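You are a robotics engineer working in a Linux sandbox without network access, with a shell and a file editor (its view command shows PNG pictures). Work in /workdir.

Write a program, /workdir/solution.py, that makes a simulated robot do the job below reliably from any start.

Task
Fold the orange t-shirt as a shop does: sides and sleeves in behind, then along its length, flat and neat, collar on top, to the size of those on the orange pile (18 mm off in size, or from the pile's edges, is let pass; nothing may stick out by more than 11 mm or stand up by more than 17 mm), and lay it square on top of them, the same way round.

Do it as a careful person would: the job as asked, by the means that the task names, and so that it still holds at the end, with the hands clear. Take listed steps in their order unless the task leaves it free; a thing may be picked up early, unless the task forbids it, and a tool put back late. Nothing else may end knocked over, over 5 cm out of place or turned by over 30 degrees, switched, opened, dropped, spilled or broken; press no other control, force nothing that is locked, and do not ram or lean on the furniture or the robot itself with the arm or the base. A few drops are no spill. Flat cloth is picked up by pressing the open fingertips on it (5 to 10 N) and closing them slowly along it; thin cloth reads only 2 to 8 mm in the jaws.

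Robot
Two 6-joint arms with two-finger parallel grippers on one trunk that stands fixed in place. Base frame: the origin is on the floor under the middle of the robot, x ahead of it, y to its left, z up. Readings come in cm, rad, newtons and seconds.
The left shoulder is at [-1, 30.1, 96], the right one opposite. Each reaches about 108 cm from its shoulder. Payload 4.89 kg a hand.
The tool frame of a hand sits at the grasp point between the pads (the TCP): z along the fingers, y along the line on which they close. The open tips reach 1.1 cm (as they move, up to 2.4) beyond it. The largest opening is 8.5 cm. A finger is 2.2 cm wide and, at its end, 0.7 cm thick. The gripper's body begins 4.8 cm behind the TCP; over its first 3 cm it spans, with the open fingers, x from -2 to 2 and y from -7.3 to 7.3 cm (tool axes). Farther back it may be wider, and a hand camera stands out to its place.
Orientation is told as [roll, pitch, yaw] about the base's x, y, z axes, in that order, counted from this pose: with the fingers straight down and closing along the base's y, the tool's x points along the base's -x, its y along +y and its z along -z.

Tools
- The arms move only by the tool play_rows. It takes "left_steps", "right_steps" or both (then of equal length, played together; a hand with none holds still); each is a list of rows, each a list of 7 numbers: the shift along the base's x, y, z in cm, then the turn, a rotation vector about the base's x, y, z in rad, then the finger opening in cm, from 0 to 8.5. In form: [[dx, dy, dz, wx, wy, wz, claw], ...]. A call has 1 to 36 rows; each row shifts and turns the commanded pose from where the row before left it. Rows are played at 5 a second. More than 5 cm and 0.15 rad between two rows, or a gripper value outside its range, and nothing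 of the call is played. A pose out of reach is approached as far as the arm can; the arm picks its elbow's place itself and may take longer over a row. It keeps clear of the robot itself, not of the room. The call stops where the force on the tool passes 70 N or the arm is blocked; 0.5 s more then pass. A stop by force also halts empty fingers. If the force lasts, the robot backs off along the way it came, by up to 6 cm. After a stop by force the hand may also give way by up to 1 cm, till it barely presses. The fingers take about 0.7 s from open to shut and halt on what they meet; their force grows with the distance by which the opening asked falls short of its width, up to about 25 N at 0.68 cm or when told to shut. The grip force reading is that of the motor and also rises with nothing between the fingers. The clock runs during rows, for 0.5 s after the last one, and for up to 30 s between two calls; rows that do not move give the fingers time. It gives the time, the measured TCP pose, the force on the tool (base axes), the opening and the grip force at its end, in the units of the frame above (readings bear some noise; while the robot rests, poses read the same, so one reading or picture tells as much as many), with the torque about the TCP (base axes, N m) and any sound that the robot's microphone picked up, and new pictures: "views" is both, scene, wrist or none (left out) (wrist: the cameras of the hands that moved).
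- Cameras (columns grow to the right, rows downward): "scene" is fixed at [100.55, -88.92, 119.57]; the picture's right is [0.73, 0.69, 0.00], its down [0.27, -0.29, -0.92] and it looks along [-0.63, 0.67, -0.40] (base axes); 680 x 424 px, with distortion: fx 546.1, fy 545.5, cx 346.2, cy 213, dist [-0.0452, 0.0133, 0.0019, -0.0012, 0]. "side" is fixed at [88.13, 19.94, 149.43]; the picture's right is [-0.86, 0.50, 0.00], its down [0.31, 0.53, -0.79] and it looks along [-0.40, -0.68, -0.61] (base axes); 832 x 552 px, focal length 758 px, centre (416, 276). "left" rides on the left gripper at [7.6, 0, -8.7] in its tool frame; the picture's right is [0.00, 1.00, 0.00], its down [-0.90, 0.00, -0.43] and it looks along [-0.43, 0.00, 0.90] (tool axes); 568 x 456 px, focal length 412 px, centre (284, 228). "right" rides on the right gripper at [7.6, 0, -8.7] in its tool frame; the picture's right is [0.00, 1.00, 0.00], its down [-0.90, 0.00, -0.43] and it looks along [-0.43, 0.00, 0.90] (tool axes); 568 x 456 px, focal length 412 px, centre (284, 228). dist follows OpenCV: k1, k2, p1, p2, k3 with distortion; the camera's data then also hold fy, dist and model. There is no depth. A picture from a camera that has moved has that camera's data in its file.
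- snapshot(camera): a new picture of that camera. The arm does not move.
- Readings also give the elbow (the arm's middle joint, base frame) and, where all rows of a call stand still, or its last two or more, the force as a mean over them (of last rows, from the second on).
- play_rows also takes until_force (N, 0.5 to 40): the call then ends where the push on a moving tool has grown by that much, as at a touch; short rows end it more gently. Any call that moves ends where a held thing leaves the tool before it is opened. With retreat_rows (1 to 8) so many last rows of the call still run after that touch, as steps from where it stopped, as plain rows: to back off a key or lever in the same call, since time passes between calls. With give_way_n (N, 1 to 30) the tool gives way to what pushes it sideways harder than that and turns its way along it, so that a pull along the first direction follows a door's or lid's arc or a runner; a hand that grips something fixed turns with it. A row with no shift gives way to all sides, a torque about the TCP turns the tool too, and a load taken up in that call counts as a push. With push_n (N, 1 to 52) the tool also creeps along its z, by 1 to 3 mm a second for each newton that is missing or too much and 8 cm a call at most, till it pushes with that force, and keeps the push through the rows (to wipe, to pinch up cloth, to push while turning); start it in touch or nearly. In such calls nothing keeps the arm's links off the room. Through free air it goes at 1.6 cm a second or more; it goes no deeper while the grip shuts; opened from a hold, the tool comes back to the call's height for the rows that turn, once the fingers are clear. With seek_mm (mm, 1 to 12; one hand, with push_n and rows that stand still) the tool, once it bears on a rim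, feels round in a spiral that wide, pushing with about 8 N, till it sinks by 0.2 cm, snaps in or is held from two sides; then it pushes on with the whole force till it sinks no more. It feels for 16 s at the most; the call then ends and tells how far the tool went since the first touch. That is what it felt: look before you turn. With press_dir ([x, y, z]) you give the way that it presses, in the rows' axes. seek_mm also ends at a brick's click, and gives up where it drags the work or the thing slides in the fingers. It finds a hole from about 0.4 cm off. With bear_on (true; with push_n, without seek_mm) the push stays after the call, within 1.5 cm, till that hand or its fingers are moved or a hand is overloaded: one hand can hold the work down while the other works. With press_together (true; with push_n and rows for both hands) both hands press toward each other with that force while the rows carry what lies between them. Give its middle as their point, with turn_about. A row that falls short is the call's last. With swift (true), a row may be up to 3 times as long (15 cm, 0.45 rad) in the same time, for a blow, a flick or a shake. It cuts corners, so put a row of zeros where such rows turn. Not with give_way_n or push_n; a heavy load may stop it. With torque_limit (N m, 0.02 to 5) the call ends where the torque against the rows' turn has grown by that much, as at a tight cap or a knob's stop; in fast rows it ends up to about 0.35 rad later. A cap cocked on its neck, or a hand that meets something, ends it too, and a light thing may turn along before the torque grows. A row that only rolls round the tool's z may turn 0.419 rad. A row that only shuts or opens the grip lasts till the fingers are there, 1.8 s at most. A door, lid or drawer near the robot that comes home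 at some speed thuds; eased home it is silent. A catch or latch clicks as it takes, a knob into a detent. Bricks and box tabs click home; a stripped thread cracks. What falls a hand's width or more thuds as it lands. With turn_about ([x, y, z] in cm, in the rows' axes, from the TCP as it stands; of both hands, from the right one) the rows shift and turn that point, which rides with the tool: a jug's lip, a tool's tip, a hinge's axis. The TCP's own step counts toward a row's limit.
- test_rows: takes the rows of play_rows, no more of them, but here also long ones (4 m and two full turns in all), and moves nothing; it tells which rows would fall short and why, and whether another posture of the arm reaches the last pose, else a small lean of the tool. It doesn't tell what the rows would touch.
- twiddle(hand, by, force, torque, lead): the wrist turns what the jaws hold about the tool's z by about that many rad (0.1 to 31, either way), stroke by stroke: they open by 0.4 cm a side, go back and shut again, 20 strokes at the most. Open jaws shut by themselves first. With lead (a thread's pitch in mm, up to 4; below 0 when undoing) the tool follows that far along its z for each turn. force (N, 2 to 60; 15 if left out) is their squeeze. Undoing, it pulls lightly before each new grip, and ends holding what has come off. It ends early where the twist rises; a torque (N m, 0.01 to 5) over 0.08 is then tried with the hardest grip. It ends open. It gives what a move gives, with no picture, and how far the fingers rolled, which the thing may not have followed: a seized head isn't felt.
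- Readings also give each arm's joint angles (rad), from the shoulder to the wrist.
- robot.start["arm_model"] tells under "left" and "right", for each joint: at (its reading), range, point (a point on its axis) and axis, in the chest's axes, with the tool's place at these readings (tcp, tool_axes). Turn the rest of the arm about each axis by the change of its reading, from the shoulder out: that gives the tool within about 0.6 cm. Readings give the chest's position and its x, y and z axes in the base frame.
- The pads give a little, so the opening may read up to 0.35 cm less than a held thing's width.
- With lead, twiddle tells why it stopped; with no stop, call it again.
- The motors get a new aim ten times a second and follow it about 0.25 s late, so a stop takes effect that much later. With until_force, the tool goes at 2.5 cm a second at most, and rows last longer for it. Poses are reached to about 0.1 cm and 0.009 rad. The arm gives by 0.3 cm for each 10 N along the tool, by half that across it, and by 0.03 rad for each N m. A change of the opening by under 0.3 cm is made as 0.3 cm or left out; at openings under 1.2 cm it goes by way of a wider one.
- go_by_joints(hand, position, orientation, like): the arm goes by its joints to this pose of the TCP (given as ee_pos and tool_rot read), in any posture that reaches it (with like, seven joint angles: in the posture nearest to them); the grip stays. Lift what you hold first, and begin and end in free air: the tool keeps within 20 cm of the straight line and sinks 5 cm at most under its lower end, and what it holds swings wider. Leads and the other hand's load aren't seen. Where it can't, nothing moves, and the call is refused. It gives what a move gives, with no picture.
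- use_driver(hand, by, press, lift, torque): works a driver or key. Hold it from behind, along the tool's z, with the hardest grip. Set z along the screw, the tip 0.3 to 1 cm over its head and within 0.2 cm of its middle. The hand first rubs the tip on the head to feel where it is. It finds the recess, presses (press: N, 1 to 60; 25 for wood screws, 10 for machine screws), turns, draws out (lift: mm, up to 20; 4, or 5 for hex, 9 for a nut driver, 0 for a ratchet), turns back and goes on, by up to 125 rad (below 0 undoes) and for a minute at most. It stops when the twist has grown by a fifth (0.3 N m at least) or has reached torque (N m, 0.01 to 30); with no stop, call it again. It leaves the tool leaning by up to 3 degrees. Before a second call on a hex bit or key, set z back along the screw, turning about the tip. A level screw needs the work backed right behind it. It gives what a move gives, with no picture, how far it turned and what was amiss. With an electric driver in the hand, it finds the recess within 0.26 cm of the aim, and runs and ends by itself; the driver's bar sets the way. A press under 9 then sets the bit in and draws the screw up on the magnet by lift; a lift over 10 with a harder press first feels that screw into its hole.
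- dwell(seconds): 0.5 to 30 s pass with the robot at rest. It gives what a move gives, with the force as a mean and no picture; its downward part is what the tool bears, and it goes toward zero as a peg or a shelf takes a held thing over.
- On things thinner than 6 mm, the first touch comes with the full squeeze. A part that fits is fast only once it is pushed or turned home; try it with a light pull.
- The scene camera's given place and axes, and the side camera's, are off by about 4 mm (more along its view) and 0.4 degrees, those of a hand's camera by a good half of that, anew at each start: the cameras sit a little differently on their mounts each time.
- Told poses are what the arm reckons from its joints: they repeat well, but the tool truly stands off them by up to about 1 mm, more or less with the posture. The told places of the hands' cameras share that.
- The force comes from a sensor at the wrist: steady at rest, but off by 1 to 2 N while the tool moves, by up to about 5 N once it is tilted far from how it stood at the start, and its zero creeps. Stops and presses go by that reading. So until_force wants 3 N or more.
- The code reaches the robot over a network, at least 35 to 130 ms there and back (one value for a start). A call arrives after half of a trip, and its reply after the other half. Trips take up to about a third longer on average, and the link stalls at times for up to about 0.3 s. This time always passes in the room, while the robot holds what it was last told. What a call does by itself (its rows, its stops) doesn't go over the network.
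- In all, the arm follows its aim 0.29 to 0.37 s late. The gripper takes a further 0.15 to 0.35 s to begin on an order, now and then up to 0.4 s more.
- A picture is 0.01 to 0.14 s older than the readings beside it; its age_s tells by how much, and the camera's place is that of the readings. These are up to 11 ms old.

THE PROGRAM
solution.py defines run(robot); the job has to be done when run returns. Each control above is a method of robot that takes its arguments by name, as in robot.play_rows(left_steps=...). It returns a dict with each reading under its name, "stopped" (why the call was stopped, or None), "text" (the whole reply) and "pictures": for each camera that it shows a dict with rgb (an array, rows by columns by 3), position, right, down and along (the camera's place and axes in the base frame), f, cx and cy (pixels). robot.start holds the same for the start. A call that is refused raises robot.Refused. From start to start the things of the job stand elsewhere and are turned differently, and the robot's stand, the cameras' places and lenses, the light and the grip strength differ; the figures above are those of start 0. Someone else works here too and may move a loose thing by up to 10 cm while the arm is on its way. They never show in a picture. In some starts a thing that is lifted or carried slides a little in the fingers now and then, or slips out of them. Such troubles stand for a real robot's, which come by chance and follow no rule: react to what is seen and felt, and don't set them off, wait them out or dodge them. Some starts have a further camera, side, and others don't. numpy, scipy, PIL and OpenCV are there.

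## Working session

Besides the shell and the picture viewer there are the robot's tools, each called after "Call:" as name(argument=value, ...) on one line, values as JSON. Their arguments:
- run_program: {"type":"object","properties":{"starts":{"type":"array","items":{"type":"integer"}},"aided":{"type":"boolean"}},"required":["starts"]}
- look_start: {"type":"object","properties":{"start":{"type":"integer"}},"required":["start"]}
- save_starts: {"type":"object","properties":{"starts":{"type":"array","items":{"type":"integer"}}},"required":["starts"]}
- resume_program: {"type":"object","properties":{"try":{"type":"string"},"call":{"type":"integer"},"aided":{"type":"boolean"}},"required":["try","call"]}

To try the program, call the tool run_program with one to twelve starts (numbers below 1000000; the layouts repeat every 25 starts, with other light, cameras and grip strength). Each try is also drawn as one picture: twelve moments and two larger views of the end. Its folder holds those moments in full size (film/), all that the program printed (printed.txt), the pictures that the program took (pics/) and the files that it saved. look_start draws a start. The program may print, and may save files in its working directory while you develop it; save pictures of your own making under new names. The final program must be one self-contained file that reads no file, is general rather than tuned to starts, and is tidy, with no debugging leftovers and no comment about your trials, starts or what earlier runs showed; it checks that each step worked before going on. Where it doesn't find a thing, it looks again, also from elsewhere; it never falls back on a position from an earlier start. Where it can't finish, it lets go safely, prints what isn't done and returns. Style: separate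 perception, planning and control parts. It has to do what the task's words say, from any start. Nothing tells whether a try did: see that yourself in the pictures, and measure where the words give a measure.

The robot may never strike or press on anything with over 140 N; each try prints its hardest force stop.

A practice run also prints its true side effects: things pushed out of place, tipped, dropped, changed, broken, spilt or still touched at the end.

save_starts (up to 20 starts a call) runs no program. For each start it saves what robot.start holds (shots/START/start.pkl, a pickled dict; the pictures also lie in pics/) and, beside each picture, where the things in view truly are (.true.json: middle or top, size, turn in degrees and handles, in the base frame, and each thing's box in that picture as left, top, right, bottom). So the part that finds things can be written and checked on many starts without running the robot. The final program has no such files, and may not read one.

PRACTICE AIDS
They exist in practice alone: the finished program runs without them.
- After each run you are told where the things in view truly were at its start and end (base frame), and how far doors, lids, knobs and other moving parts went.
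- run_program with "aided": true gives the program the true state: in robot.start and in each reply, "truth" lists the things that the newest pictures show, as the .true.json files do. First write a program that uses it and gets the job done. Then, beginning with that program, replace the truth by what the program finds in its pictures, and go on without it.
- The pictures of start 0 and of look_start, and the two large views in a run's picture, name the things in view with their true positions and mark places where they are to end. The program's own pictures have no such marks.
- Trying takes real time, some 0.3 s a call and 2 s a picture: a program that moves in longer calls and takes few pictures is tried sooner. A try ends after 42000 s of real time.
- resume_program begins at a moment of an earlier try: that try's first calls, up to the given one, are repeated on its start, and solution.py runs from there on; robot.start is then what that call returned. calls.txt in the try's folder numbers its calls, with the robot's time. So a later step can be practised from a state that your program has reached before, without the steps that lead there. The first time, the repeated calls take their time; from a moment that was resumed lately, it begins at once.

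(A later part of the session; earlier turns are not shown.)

```bash
cd /workdir && sed -n 1,330p dev/p_plan.py
```

```text
# ---------------------------------------------------------------- planning
ARM_BASE = {"left": np.array([6.0, 42.0]), "right": np.array([6.0, -42.0])}
SHOULDER_Z, SHOULDER_ASIDE, UPPER_ARM, FOREARM = 96.0, 13.8, 42.5, 39.1
WRIST_ASIDE, WRIST_AHEAD, TOOL_LENGTH = 13.4, 10.0, 24.2
TIP_LENGTH, WIDE_OPEN = 2.4, 8.5
USUAL_TABLE_HEIGHT, FOREARM_CLEARANCE = 74.0, 12.5
LEANS = np.array(sorted(np.arange(-0.7, 1.41, 0.05), key=abs))
NO_TILT, SPARE_REACH, TOO_AWKWARD = np.zeros(2), 2.0, 13.0


def attitude(yaw=0.0, tilt=NO_TILT):
    """Tool turn: fingers down, yawed, then leaned so that they point along `tilt`, by its length."""
    return Rotation.from_rotvec([tilt[1], -tilt[0], 0]) * Rotation.from_rotvec(UP * yaw)


def finger_direction(tilt):
    lean = np.linalg.norm(tilt, axis=-1)
    return at_height(unit(tilt) * np.sin(lean)[..., None], -np.cos(lean))


class Posture:
    """How an arm stands with its shut fingertips at places; its joints are told from the arm's base."""

    def __init__(self, hand, tips, tilts):
        self.side, self.tips, self.base = SIDE[hand], tips, at_height(ARM_BASE[hand], SHOULDER_Z)
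        fingers = finger_direction(tilts)
        self.wrist = tips - (TOOL_LENGTH + TIP_LENGTH) * fingers - self.base
        self.radius = np.hypot(self.wrist[..., 0], self.wrist[..., 1])
        self.outward = at_height(heading(angle_of(self.wrist) + self.side * np.arcsin(np.minimum(WRIST_ASIDE / self.radius, 1))), 0)
        self.joint = self.wrist - WRIST_AHEAD * unit(np.cross(np.cross(UP, self.outward), -fingers))
        self.span = np.hypot((self.joint * self.outward).sum(-1), self.joint[..., 2])

    def margin(self):
        """How many cm the arm has to spare; far below zero where its forearm would come near the table."""
        spare = np.minimum(UPPER_ARM + FOREARM - self.span, self.radius - np.interp(self.tips[..., 2], (95, 125), (27, 20)))
        return spare - 100 * (SHOULDER_Z + self.joint[..., 2] < USUAL_TABLE_HEIGHT + FOREARM_CLEARANCE)

    def room_for(self, other):
        """How far the other arm's hand and wrist stay from this upper arm."""
        bend = np.arccos(np.minimum((UPPER_ARM ** 2 + self.span ** 2 - FOREARM ** 2) / (2 * UPPER_ARM * self.span), 1))
        rise = (np.arcsin(self.joint[..., 2] / self.span) + bend)[..., None]
        way = np.cos(rise) * self.outward + np.sin(rise) * UP
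        shoulder = self.base - self.side * SHOULDER_ASIDE * np.cross(UP, self.outward)
        parts = other.base + np.array([other.joint, other.wrist, (other.wrist + other.tips - other.base) / 2]) - shoulder
        return distance(parts, np.clip((parts * way).sum(-1, keepdims=True), 0, UPPER_ARM) * way).min(0)


def easy_tilt(hand, tips, wanted=NO_TILT, pinch_yaw=None, spare=SPARE_REACH):
    """The tilts nearest to the wanted one with which a hand gets to places, and the cm then lacking.

    For a pinch the hand leans only across its fingers' way, so that both of them touch."""
    tips = np.asarray(tips, float)[..., None, :]
    way = unit(tips[..., :2] - ARM_BASE[hand])
    if pinch_yaw is not None:
        way, spare = heading(pinch_yaw) * np.sign(way @ heading(pinch_yaw))[..., None], 0.8
    tilts = wanted + LEANS[:, None] * way
    margins = np.minimum(Posture(hand, tips, tilts).margin(), spare)
    best = margins.argmax(-1)[..., None]
    return np.take_along_axis(tilts, best[..., None], -2)[..., 0, :], spare - np.take_along_axis(margins, best, -1)[..., 0]


def splay(tip, tips):
    """The tilt that keeps a wrist away from the other one when the hands work close together."""
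    offset = (np.sum(tips, 0) - len(tips) * np.asarray(tip))[:2]
    return unit(offset) * np.clip((26 - np.linalg.norm(offset)) / 55, 0, 0.2)


def strain(tips, fussiness):
    """How awkward places are for the hands, given by hand; from TOO_AWKWARD on they can hardly be reached.

    `fussiness` weighs what is possible but unsteady: a leaning hand, and an arm folded close to its base."""
    unsteady, cost, postures = 0.0, 0.0, []
    for hand, places in tips.items():
        tilts, lacking = easy_tilt(hand, places)
        unsteady += np.linalg.norm(tilts, axis=-1) + np.maximum(40 - distance(places[..., :2], ARM_BASE[hand]), 0) / 15
        cost += 6 * lacking
        postures.append(Posture(hand, places, tilts))
    cost += sum(4 * np.maximum(18.5 - a.room_for(b), 0) for a, b in itertools.permutations(postures, 2))
    return fussiness * unsteady + cost + 25 * (cost >= TOO_AWKWARD)


def pair_strain(left, right, z):
    """How awkward it is to pinch at two places at once."""
    slant = np.abs(wrap(angle_of(left - right) - np.pi / 2))
    return (strain({"left": at_height(left, z), "right": at_height(right, z)}, 30)
            + 8 * np.maximum(slant - 0.9, 0) ** 2 + 100 * np.maximum(slant - 1.65, 0))


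def wrist_roll(hand, xy, yaw):
    """About how far a yaw takes the last joint from the middle of its range."""
    offset = np.asarray(xy) - ARM_BASE[hand]
    return yaw - angle_of(offset) - SIDE[hand] * np.arcsin(min(WRIST_ASIDE / np.linalg.norm(offset), 1))


@dataclass
class Table:
    z: float
    near: float
    far: float
    left: float


@dataclass
class Grasp:
    """A pinch at `xy` that raises a ridge of cloth, on a support `level` above the table.

    With `sweep`, one finger stays at xy and the other comes along that way to meet it, starting `dip` lower.
    The jaws hold at least `bulk` if it has caught all the layers that it should."""
    xy: np.ndarray
    ridge: np.ndarray
    opening: float = 3.6
    thickness: float = 0.3
    sweep: tuple = (0.0, 0.0)
    dip: float = 0.0
    force: float = 6.0
    level: float = 0.0
    bulk: float = 0.0


@dataclass
class Release:
    """The fingers open while the hands move `shift` along a way; then they stroke the pinched edge down along it."""
    way: tuple = (0.0, 0.0)
    opening: float = 3.2
    shift: float = 0.0
    stroke: float = 1.7


@dataclass
class Move:
    """Pinch, lift, part the hands by up to `slack` till the cloth is taut, lay and let go.

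    `lift` and `lay` list (place of the fingertips, yaw) for each hand. The shirt ends round `outcome`,
    its edges about `height` above the table and, where that is known, its collar toward `up`.
    `prospect` is the cost of getting the first fold done by way of this move."""
    name: str
    grasps: dict
    yaws: dict
    lift: dict
    lay: dict
    release: Release
    outcome: np.ndarray
    height: float = 0.5
    up: np.ndarray = None
    slack: float = 0.0
    lift_speed: float = 22.0
    lay_speed: float = 19.0
    prospect: float = np.inf

    def feasible(self, table):
        """Whether the arms get everywhere without being in each other's way."""
        tips = {hand: np.array([at_height(grasp.xy, table.z), *(tip for tip, _ in self.lift.get(hand, []) + self.lay[hand])])
                for hand, grasp in self.grasps.items()}
        return strain(tips, 0).max() < TOO_AWKWARD


def by_cost(options):
    return sorted(options, key=lambda option: option[0])


def cheapest(options):
    """The choice with the least cost out of (cost, choice), or None."""
    return by_cost(options)[0][1] if options else None


def most_promising(moves):
    return min(filter(None, moves), key=lambda move: move.prospect, default=None)


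def tip_grasp(corner):
    """Takes a corner between the fingers, from both its sides."""
    return Grasp(corner.tip + 1.9 * corner.inward, corner.inward, 4.6)


def edge_grasp(edge_point, inward, ridge, depth, **details):
    """One finger pins the cloth and the other sweeps its edge up."""
    return Grasp(edge_point + depth * inward, ridge, depth + 1.3, sweep=inward, **details)


def either_way_strain(a, b, z):
    """The strain of two pinches if each goes to the hand that it suits."""
    return np.minimum(pair_strain(a, b, z), pair_strain(b, a, z))


def pinch_strain(grasps, table):
    """How awkward pinches are; those at the table's edge count extra."""
    cost = sum(20 * max(table.near + 1 - g.xy[0], 0) for g in grasps.values())
    if len(grasps) == 2:
        return cost + pair_strain(grasps["left"].xy, grasps["right"].xy, table.z)
    return cost + strain({hand: at_height(g.xy, table.z) for hand, g in grasps.items()}, 30)


def choose_yaws(grasps, ends, table):
    """The yaw for each pinch that suits the wrist, also where the hand ends (place, added yaw), cameras apart.

    It departs from the ridge's line only where the hand has to lean."""
    yaws = {}
    for hand, grasp in grasps.items():
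        end, turn = ends[hand]
        apart = sum(unit(grasp.xy - g.xy) * 40 / max(distance(grasp.xy, g.xy), 10) for g in grasps.values())

        def cost(yaw):
            roll = max(abs(wrist_roll(hand, grasp.xy, yaw)), abs(wrist_roll(hand, end, yaw + turn)))
            return 0.3 * roll + 30 * max(roll - 2.8, 0) + heading(yaw) @ apart

        def unease(twist):
            tilt, lacking = easy_tilt(hand, at_height(grasp.xy, table.z + grasp.level), pinch_yaw=angle_of(grasp.ridge) + twist)
            return abs(twist) + 1.5 * np.linalg.norm(tilt) + 2 * lacking

        line = angle_of(grasp.ridge) + min(np.linspace(-1.5, 1.5, 31), key=unease)
        yaws[hand] = min(wrap(line, np.pi) + np.pi * np.arange(-1, 2), key=cost)
    return yaws


@dataclass
class Hang:
    """How the shirt hangs from hands a gap apart; points are (toward the left hand, down).

    `sequels` lists the choices for what follows, each as pairs of points to pinch."""
    gap: float
    outline: np.ndarray
    sequels: np.ndarray

    @property
    def depth(self):
        return self.outline[:, 1].max()


def hang_between(left, right, sequels, spare_gap):
    """The hang of the shirt from two of its points; a wide span sags."""
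    line, gap = Frame((left + right) / 2, normal_of(right - left)), distance(left, right) + spare_gap

    def hung(points):
        local = line.local(points)
        return np.stack([local[..., 0], np.abs(local[..., 1])], -1)

    return Hang(gap, hung(OUTLINE) + (0, 0.4 * max(gap - 42, 0)), hung(np.array(sequels)))


ROUGH_HANG = Hang(56, np.array([(-28, 0), (28, 0), (-18, 36), (18, 36), (0, 38)]),
                  np.array([[[(-26, 0), (26, 0)], [(-9, 33), (9, 33)]]]))
STRING_HANG = Hang(0, np.array([(-5, -2), (5, -2), (-13, 40), (13, 40), (-10, 54), (10, 54)]), np.array([[[(0, 0), (0, 52)]]]))
LAY_EXTRA, LAY_HEIGHT = 3.0, 1.3


@dataclass
class Lay:
    """Where the hands end (their middle), the way they drag, and the way from the right one to the left."""
    end: np.ndarray
    drag: np.ndarray
    across: np.ndarray
    cost: float = 0.0


def choose_lay(hands, hang, ways, table, pile, outlook=None):
    """The best place to lay the shirt down. `ways` lists (angle of the drag, angle from right hand to left, cost).

    `outlook` gives a further cost for the most promising places."""
    ends = np.meshgrid(np.arange(table.near, table.far, 2.5), np.arange(pile.frame.origin[1], table.left, 3.0))
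    ends = np.stack(ends, -1).reshape(-1, 2)
    held_line = np.linspace((-0.5, 0), (0.5, 0), 6) * hang.gap
    spots = np.vstack([hang.outline, (hang.outline + np.roll(hang.outline, 1, 0)) / 2, held_line, hang.outline / 2])
    options = []
    for drag_angle, across_angle, cost in ways:
        drag, across = heading(drag_angle), heading(across_angle)

        def laid(points, ends):
            return ends[:, None] + points[:, :1] * across - points[:, 1:] * drag

        cloth = laid(spots, ends)
        room = np.min([cloth[..., 0] - table.near - 4, table.far - 8 - cloth[..., 0], table.left - 3 - cloth[..., 1],
                       pile.outside(cloth) - 6.5], axis=0).min(1)
        keep = np.argsort(-np.minimum(room, 0), kind="stable")[:max(40, (room > -3).sum())]
        costs = cost + np.interp(room[keep], (-100, -3, 0, 6), (1500, 14, 2, 0))
        for back, height, fussiness in ((0, LAY_HEIGHT, 6), (hang.depth + LAY_EXTRA, hang.depth + 2, 2)):
            middle = at_height(ends[keep] - back * drag, table.z + height)
            costs += strain({hand: middle + at_height(SIDE[hand] * across * hang.gap / 2, 0) for hand in hands}, fussiness)
        sequel_costs = []
        for sequel in hang.sequels:
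            pairs = [laid(pair, ends[keep]).swapaxes(0, 1) for pair in sequel]
            sequel_costs.append(sum(either_way_strain(a, b, table.z) for a, b in pairs))
        costs += 0.6 * np.min(sequel_costs, 0) + 0.1 * np.mean(sequel_costs, 0)
        options.append((costs.min(), Lay(ends[keep][costs.argmin()], drag, across, costs.min())))
    if outlook:
        options = [(cost + 0.7 * outlook(hang, lay, table, pile), lay) for cost, lay in by_cost(options)[:8]]
    return cheapest(options)


def pair_ways(senses, turns=range(-60, 61, 10), best_turn=0):
    """Ways to lay with both hands, turned by degrees: sense -1 drags toward the robot, +1 away from it."""
    return [(turn + (np.pi if sense < 0 else 0), turn + np.pi / 2, 4 * (turn - np.radians(best_turn)) ** 2 + 0.5 * sense)
            for sense in senses for turn in np.radians(turns)]


STRING_WAYS = [(sign * np.pi / 2 + turn, turn, 8 * turn ** 2) for sign in (1, -1) for turn in (-0.3, 0, 0.3)]


def turning_sense(left, right, bulk):
    """The sense of the lay that turns a shirt over which is taken at two places, with its bulk at a third."""
    return 1 if normal_of(left - right) @ (bulk - right) < 0 else -1


class Hold:
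    """Hands that carry the shirt as one: they keep their gap and swing round to the line of a lay."""

    def __init__(self, grasps, lay, table, spare_gap=0.0):
        self.start = np.mean([g.xy for g in grasps.values()], 0)
        if len(grasps) == 2:
            line = grasps["left"].xy - grasps["right"].xy
            self.gap, self.bearing = np.linalg.norm(line) + spare_gap, angle_of(line)
            self.swing = wrap(angle_of(lay.across) - self.bearing)
            self.turns = {h: self.swing + wrap(angle_of(-SIDE[h] * line) - angle_of(g.ridge)) for h, g in grasps.items()}
        else:
            self.gap = self.bearing = self.swing = 0.0
            self.turns = {h: wrap(angle_of(-lay.drag) - angle_of(g.ridge), np.pi) for h, g in grasps.items()}
        ends = {h: (lay.end + SIDE[h] * lay.across * self.gap / 2, self.turns[h]) for h in grasps}
        self.yaws = choose_yaws(grasps, ends, table)

    def routes(self, path):
        """The hands' routes along a path of (their middle, z, share of the swing done)."""
        return {hand: [(at_height(middle + SIDE[hand] * self.gap / 2 * heading(self.bearing + share * self.swing), z),
                        yaw + share * self.turns[hand]) for middle, z, share in path] for hand, yaw in self.yaws.items()}


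def hanging_move(name, grasps, middle, hang, lay, table):
    """Lifts the shirt over its middle till it hangs free, then draws it down onto the table."""
    hold, high = Hold(grasps, lay, table, -0.5), table.z + hang.depth + 2
    level = table.z + max(g.level for g in grasps.values())
```

```bash
cd /workdir && sed -n 330,620p dev/p_plan.py
```

```text
    level = table.z + max(g.level for g in grasps.values())
    top = lay.end - (hang.depth + LAY_EXTRA) * lay.drag
    lift = [(hold.start, level + 3, 0), (hold.start + 0.6 * (middle - hold.start), level + 0.55 * (high - level), 0),
            (middle + 0.2 * (top - middle), high, 0.25), (top, high, 1)]
    descent = [(hang.depth + LAY_EXTRA, hang.depth + 2), *((LAY_EXTRA + k * hang.depth, 1 + k * hang.depth) for k in (0.75, 0.5, 0.25)),
               (LAY_EXTRA + 1, LAY_HEIGHT + 1.2), (0, LAY_HEIGHT)]
    descent = [(lay.end - back * lay.drag, table.z + height, 1) for back, height in descent]
    slack = max(hang.gap - hold.gap, 0.5) if len(grasps) == 2 else 0.0
    return Move(name, grasps, hold.yaws, hold.routes(lift), hold.routes(descent), Release(lay.drag),
                lay.end - hang.depth / 2 * lay.drag, slack=slack)


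def string_move(cloth, table, pile, origin, shunned):
    """One hand lifts the shirt by a tip far from `origin` and draws it out along the table: its far end is then a corner."""
    lays = {hand: choose_lay([hand], STRING_HANG, STRING_WAYS, table, pile) for hand in HANDS}
    options = []
    for corner, hand in itertools.product(cloth.corners, HANDS):
        grasps = {hand: tip_grasp(corner)}
        cost = lays[hand].cost + pinch_strain(grasps, table) + 40 * corner.fill - 0.7 * distance(corner.tip, origin)
        cost += 15 * sum(distance(corner.tip, xy) < 5 for xy in shunned) + 30 * (pile.outside(corner.tip) < 4.5)
        options.append((cost, (grasps, lays[hand])))
    grasps, lay = cheapest(options)
    return hanging_move("string", grasps, cloth.middle, STRING_HANG, lay, table)


def free_place(table, pile):
    """A place on the table that is clear of the pile and suits both hands."""
    return np.array([table.near + 22, max(pile.frame.origin[1] + 43, -15)])


def unstack_move(xy, level, table, pile):
    """The right hand takes the shirt off the pile and lets it sink on the table."""
    grasps = {"right": Grasp(xy, pile.frame.side, 5.0, 1.0, level=level)}
    lay = Lay(free_place(table, pile), 0.15 * heading(np.pi / 2), heading(0))
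    return hanging_move("unstack", grasps, xy, STRING_HANG, lay, table)


def ends_move(cloth, table, pile):
    """Both hands take a drawn-out shirt by its ends; None if it is too short for that."""
    ends = cheapest([(25 * (a.fill + b.fill) - distance(a.tip, b.tip), (a, b)) for a, b in itertools.permutations(cloth.corners, 2)
                     if a.tip[1] > b.tip[1] + 15 and distance(a.tip, b.tip) > 39])
    if ends is None:
        return None
    lay = choose_lay(HANDS, ROUGH_HANG, pair_ways((-1, 1)), table, pile)
    return hanging_move("ends", dict(zip(HANDS, map(tip_grasp, ends))), cloth.middle, ROUGH_HANG, lay, table)


def key_grasp(cloth, drape, key, partner):
    """The pinch at a hem or cuff corner of a drape and its doubt; None if the corner isn't laid bare."""
    expected = drape.place(key)
    inward = unit(drape.place(key + 3 * unit(SHIRT_MIDDLE + (0, 4) - key)) - expected)
    near_crease = abs(drape.beyond_crease(key)) < 5
    if not near_crease and outside_shirt(drape.mirrored(key[None]))[0] < 1.5:
        return None
    doubts = [(0.35 * distance(c.tip, expected) + 2 * (1 - c.inward @ inward) + 12 * max(c.fill - 0.27, 0), i)
              for i, c in enumerate(cloth.corners) if distance(c.tip, expected) < 9]
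    if not doubts:
        return None
    doubt, index = min(doubts)
    corner = cloth.corners[index]
    if near_crease or drape.match < 0.83 or doubt > 1.8 or key[1] > 0:
        return tip_grasp(corner), doubt
    ridge = unit(drape.place(key + unit(partner - key)) - expected)
    into = normal_of(ridge) * np.sign(normal_of(ridge) @ inward)
    along = corner.tip + 1.4 * ridge
    return edge_grasp(along + cloth.extent(Frame(along, into), 1, -1, 0, 0.8) * into, into, ridge, 2.0), doubt


# The points of the shirt over which the wrists stand as the scoop for stacking begins, goes on and ends.
SCOOP_PAIRS = [[(u, v), (-u, v)] for u, v in ((9, 1), (12.5, 0), (12.5, -6))]
HEM_INSET, HOPELESS = 2.8, 95.0


def crease_options(frame, lines, table, pile):
    """The feasible moves for lines given as (hem point, shoulder point, cost)."""
    moves, bulk = [], frame.world(SHIRT_MIDDLE)
    for hem, shoulder, cost in lines:
        free_side = [key * (-np.sign(hem[0]), 1) for key in (HEM_CORNER, CUFF_CORNER)]
        pinches = [Grasp(frame.world(hem), frame.up, 4.0, force=7.0), Grasp(frame.world(shoulder), -frame.up)]
        for lean in (-1, 1):
            grasps = dict(zip(HANDS, pinches[::-lean]))
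            left, right = (grasps[hand].xy for hand in HANDS)
            if pair_strain(left, right, table.z) > pair_strain(right, left, table.z) + 15:
                continue
            hang = hang_between(*(hem, shoulder)[::-lean], [[free_side, [(11, 46), (-11, 46)], *SCOOP_PAIRS]], 2.0)
            ways = pair_ways([turning_sense(left, right, bulk)], lean * np.arange(10, 61, 5), lean * 40)
            lay = choose_lay(HANDS, hang, ways, table, pile)
            moves.append(replace(hanging_move("crease", grasps, bulk, hang, lay, table), height=0.7, up=lean * lay.across,
                                 prospect=cost + 1.5 * pinch_strain(grasps, table) + lay.cost))
    return [move for move in moves if move.prospect < HOPELESS and move.feasible(table)]


def crease_move(cloth, width, table, pile):
    """Both hands take the flat shirt on the line of the first fold and turn it face down, collar toward the robot.

    The side and its sleeve then lie folded in on its back. None unless the shirt lies flat, face up and within reach."""
    lines, line, frame = [], width / 2 + 0.2, cloth.flat_frame
    if not (frame and cloth.face_up(cloth.drapes[0])):
        return None
    collar = cloth.collar_offset(frame)
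    for sign in (1, -1):
        hem_u, shoulder_u = cloth.extent(frame, 0, sign, 3) - sign * (HEM_CORNER[0] - line), collar + sign * line
        hem = np.array([hem_u, cloth.extent(frame, 1, -1, hem_u) + HEM_INSET])
        shoulder = np.array([shoulder_u, cloth.extent(frame, 1, 1, shoulder_u) - 1.9])
        spots = sign * np.arange(9, 16, 2)
        flaw = np.abs(cloth.profile(frame, 1, 1, collar + spots) - shirt_top(spots)).mean() + 0.5 * abs(hem_u - sign * line)
        lines.append((hem, shoulder, 3 * flaw))
    return most_promising(crease_options(frame, lines, table, pile))


def crease_outlook(hang, lay, table, pile):
    """What the first fold would cost after a lay that leaves the shirt flat."""
    outline = Frame(lay.end + 1.5 * lay.drag, -lay.drag).world(hang.outline * (normal_of(-lay.drag) @ lay.across, 1))
    hem = (outline[0] + outline[-1]) / 2
    lines = [(np.array([u, HEM_INSET]), np.array([u, 42.0]), 0.0) for u in (10.5, -10.5)]
    return min((move.prospect for move in crease_options(Frame(hem, outline.mean(0) - hem), lines, table, pile)), default=HOPELESS)


# Each entry: name, the corners, how much less it is liked, and the pinches that may follow.
HEM_PAIR, CUFF_PAIR = (HEM_CORNER, HEM_CORNER * MIRROR), (CUFF_CORNER, CUFF_CORNER * MIRROR)
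CORNER_PAIRS = [
    ("hem", HEM_PAIR, 0.0, [[[(u, HEM_INSET), (u, 43)]] for u in (10.5, -10.5)]),
    ("cuffs", CUFF_PAIR, 2.5, [[HEM_PAIR]]),
    ("side", (HEM_CORNER, CUFF_CORNER), 5.0, [[CUFF_PAIR]]),
    ("side", (HEM_CORNER * MIRROR, CUFF_CORNER * MIRROR), 5.0, [[CUFF_PAIR]]),
]


def corner_options(cloth, corners, sequels, table):
    """(Cost, grasps, hang, sense of the lay that brings the front up or None) for each drape that shows two corners."""
    flat, creased = cloth.drapes
    for drape in (flat, *creased):
        taken = [key_grasp(cloth, drape, *keys) for keys in (corners, corners[::-1])]
        if drape.match < 0.79 or None in taken or distance(taken[0][0].xy, taken[1][0].xy) < 17:
            continue
        order = 1 if taken[0][0].xy[1] > taken[1][0].xy[1] else -1
        grasps = {hand: grasp for hand, (grasp, _) in zip(HANDS, taken[::order])}
        cost = 30 * (1 - drape.match) + 90 * (creased[0].match - drape.match) + sum(doubt for _, doubt in taken)
        turning = turning_sense(*drape.frame.world([*corners[::order], SHIRT_MIDDLE]))
        sense = {True: -turning, False: turning, None: None}[cloth.face_up(drape)]
        yield cost + 0.2 * pinch_strain(grasps, table), grasps, hang_between(*corners[::order], sequels, -2.5), sense


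def corner_ways(name, sense, tried):
    """The ways to lay the shirt by two corners, given the sense that brings its front up and the drags already tried."""
    face_down = {"hem": np.inf, "cuffs": 0, "side": 20}[name] if sense else 0
    return [(drag, across, cost + 10 * sum(heading(drag) @ way > 0.97 for way in tried) + (0 if each == sense else face_down))
            for each in (-1, 1) for drag, across, cost in pair_ways([each])]


def corner_move(cloth, table, pile, done):
    """Both hands take two neighbouring corners, at best the hem's, to lay the shirt face up; None if none are seen.

    Where a lay by the hem would leave the first fold out of reach, only one by a side turns the shirt enough."""
    options, recent, must_turn = [], [] if cloth.flat_frame else [move.name for move in done[-2:]], False
    for name, corners, dislike, sequels in CORNER_PAIRS:
        options += [(cost + dislike + 5 * recent.count(name), name, dislike, *rest)
                    for cost, *rest in by_cost(corner_options(cloth, corners, sequels, table))[:1]]
    for cost, name, dislike, grasps, hang, sense in by_cost(options):
        if cost > 17 + 3 * must_turn or (must_turn and name != "side"):
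            continue
        tried = [move.release.way for move in done[:-1] if move.name == name]
        lay = choose_lay(HANDS, hang, corner_ways(name, sense, tried), table, pile, None if name == "cuffs" else crease_outlook)
        move = hanging_move(name, grasps, cloth.middle, hang, lay, table)
        outlook = np.inf if name == "cuffs" else crease_outlook(hang, lay, table, pile)
        if name == "hem" and outlook >= HOPELESS:
            must_turn = True
        elif move.feasible(table):
            return replace(move, prospect=outlook + 10 * (1 + len(tried)) + 4 * dislike)
    return None


def opening_move(cloth, width, table, pile, done, failed):
    """The next move toward the first fold, after the moves that were done and those that have failed since."""
    shunned = [g.xy for move in failed + [move for move in done if move.name == "string"] for g in move.grasps.values()]
    origin, move = cloth.middle, None
    if len(failed) < 2 and done and done[-1].name == "string":
        origin, move = next(iter(done[-1].lay.values()))[-1][0][:2], ends_move(cloth, table, pile)
    elif len(failed) < 2:
        move = most_promising([crease_move(cloth, width, table, pile), corner_move(cloth, table, pile, done)])
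    return move or string_move(cloth, table, pile, origin, shunned)


def fold_move(name, grasps, targets, arcs, table, **details):
    """Gives two pinches to the hands that they suit and carries them to targets on arcs of (share of the way, height)."""
    def cost(order):
        return sum(pair_strain(*(places[i] for i in order), table.z) for places in ([g.xy for g in grasps], targets))

    index = dict(zip(HANDS, min(((0, 1), (1, 0)), key=cost)))
    taken = {hand: grasps[i] for hand, i in index.items()}
    yaws = choose_yaws(taken, {hand: (targets[i], 0.0) for hand, i in index.items()}, table)
    routes = {hand: [(at_height(grasps[i].xy + share * (targets[i] - grasps[i].xy), table.z + height), yaws[hand])
                     for share, height in arcs[i]] for hand, i in index.items()}
    return Move(name, taken, yaws, {}, routes, **details)


def side_fold(cloth, frame, line, table):
    """Folds the side beyond u = line in, by its hem corner and its cuff."""
    sign, local = np.sign(line), frame.local(cloth.points)
    hem_v, outward = cloth.extent(frame, 1, -1, sign * 13.5) + 1.6, sign * local[:, 0]
    hem = frame.world((cloth.extent(frame, 0, sign, hem_v + 0.5), hem_v))
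    cuff = frame.world((sign * outward.max(), local[outward > outward.max() - 1.5, 1].mean()))
    grasps = [edge_grasp(point, -sign * frame.side, frame.up, depth) for point, depth in ((hem, 2.0), (cuff, 2.8))]
    targets = [frame.world((2 * line, 0) + frame.local(g.xy) * MIRROR) for g in grasps]
    angles = np.linspace(0, np.pi, 9)[1:]
    shares = (1 - np.cos(angles)) / 2
    arcs = [list(zip(shares, 1.5 * shares + 0.375 * distance(g.xy, target) * np.sin(angles))) for g, target in zip(grasps, targets)]
    return fold_move("side fold", grasps, targets, arcs, table, release=Release(-sign * frame.side),
                     outcome=frame.world(SHIRT_MIDDLE), height=0.8, up=frame.up, lay_speed=16)


SHOULDER_DEPTH = 3.0
LENGTH_FOLD_ARC = [(0.02, 2.5), (0.12, 6.3), (0.3, 9.5), (0.5, 10), (0.8, 10), (0.92, 8.4), (0.98, 5), (1, 2.2)]


def shoulder_grasps(cloth, frame):
    """The pinches at both shoulders of a shirt whose sides are folded in."""
    spots = [cloth.extent(frame, 0, sign, 40) - sign * 1.9 for sign in (1, -1)]
    edges = frame.world([(u, cloth.extent(frame, 1, 1, u, 0.3)) for u in spots])
    return [edge_grasp(edge, -frame.up, frame.side, SHOULDER_DEPTH, thickness=0.7, dip=0.22, force=7.0) for edge in edges]


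def drawing_move(cloth, frame, table, pile):
    """Draws the shirt along by its shoulders till its hem is within easy reach; None if it already is."""
    def cost(length):
        drawn = Frame(frame.world((0, length)), frame.up)
        end = drawn.world([(10, 49), (-10, 49)])
        if length and min(end[:, 0].min() - table.near, table.left - end[:, 1].max(), pile.outside(end).min() - 4) < 0.5:
            return np.inf
        scoop = sum(either_way_strain(*drawn.world(pair), table.z) for pair in SCOOP_PAIRS)
        return scoop + 0.5 * either_way_strain(*drawn.world([(8, 44), (-8, 44)]), table.z) + 0.2 * length + 6 * (length > 0)

    length, grasps = min((0, 5, 8, 11, 14, 17, 20), key=cost), shoulder_grasps(cloth, frame)
    if not length:
        return None
    return fold_move("drawing", grasps, [g.xy + (length + 1) * frame.up for g in grasps], [[(0, 1.5), (1, 1.5)]] * 2, table,
                     release=Release(frame.up, shift=1.6, stroke=3.0), outcome=frame.world(SHIRT_MIDDLE + (0, length)),
                     height=0.8, up=frame.up, lay_speed=12)


def length_fold(cloth, frame, table):
    """Folds the shoulders down to the hem, which brings the collar on top. The low arc keeps the sleeves in place."""
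    grasps = shoulder_grasps(cloth, frame)
    held = frame.local([g.xy for g in grasps])
    targets = frame.world((0, held[:, 1].mean() + SHOULDER_DEPTH + 0.7) - held * MIRROR)
    return fold_move("length fold", grasps, targets, [LENGTH_FOLD_ARC] * 2, table, release=Release(-frame.up, shift=1.6, stroke=3.0),
                     outcome=frame.world((0, 12)), height=1.2, up=-frame.up, lay_speed=20)


def reaching_shift(pile, pile_top):
    """How far the pile must be slid to its left for the left hand to get to its collar end."""
    for shift in range(0, 60, 3):
        tilt, lacking = easy_tilt("left", at_height(pile.frame.world((shift + 7.7, 8)), pile_top + 2.2))
        if lacking < 1 and (shift == 0 or np.linalg.norm(tilt) < 0.8):
            return shift
    raise Mishap("the pile can't be reached with both hands")


def stack_move(cloth, package, pile, pile_top, table):
    """Both hands scoop up all layers of the folded shirt at its collar end, let it hang and lay it on the pile."""
    frame, spots = package.frame, [SIDE[hand] * (package.size[0] / 2 - 2.7) for hand in HANDS]
    edges = [cloth.extent(frame, 1, 1, u, 0.4) for u in spots]
    held = np.mean(edges) - 4.4
    grasps = {hand: Grasp(frame.world((u, held)), -SIDE[hand] * frame.side, np.clip(edge - held + 1.1, 4, 7), 1.0, -frame.up,
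                          dip=0.45, force=10.0, bulk=0.55) for hand, u, edge in zip(HANDS, spots, edges)}
    length = held + package.size[1] / 2
    lay = Lay(pile.frame.world((0.1, held + 0.5)), pile.frame.up, pile.frame.side)
    hold, high, run = Hold(grasps, lay, table), pile_top + length + 3, length - 0.8
    back, top = -0.9 * length * frame.up, lay.end - run * lay.drag
    lift = [(hold.start + back * (1 - np.cos(a)), table.z + 0.5 + length * np.sin(a), 0) for a in (0.15, 0.5, 0.9, 1.3)]
    lift += [(hold.start + back, high, 0), (top, high, 1)]
    descent = [(top + run * np.sin(a) ** 1.6 * lay.drag, pile_top + 2.2 + (length - 2.2) * abs(np.cos(a)) ** 1.6, 1)
               for a in np.linspace(0, np.pi / 2, 9)]
    return Move("stack", grasps, hold.yaws, hold.routes(lift), hold.routes(descent), Release(lay.drag, WIDE_OPEN - 0.5, stroke=0.0),
                pile.frame.origin, lift_speed=16, lay_speed=12)


def scooped_spots(pile, level):
    """Where the shoulders and the collar's points lie on the pile; the scoop tends to leave them curled."""
    return list(at_height(pile.frame.world([(8.7, 9.0), (5.8, 10.3), (-5.8, 10.3), (-8.7, 9.0)]), level))


def bare_spot(view, table, near):
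    """The place on the table, well clear of all cloth and its edges, that is nearest to a given one."""
    x, y = np.moveaxis(MAP_XY, -1, 0)
    bare = view.seen & ~grown(view.orange, 12) & (x > table.near + 6) & (x < table.far - 20) & (y < table.left - 6)
    return min(points_of(bare)[::7], key=lambda xy: distance(xy, near))
```

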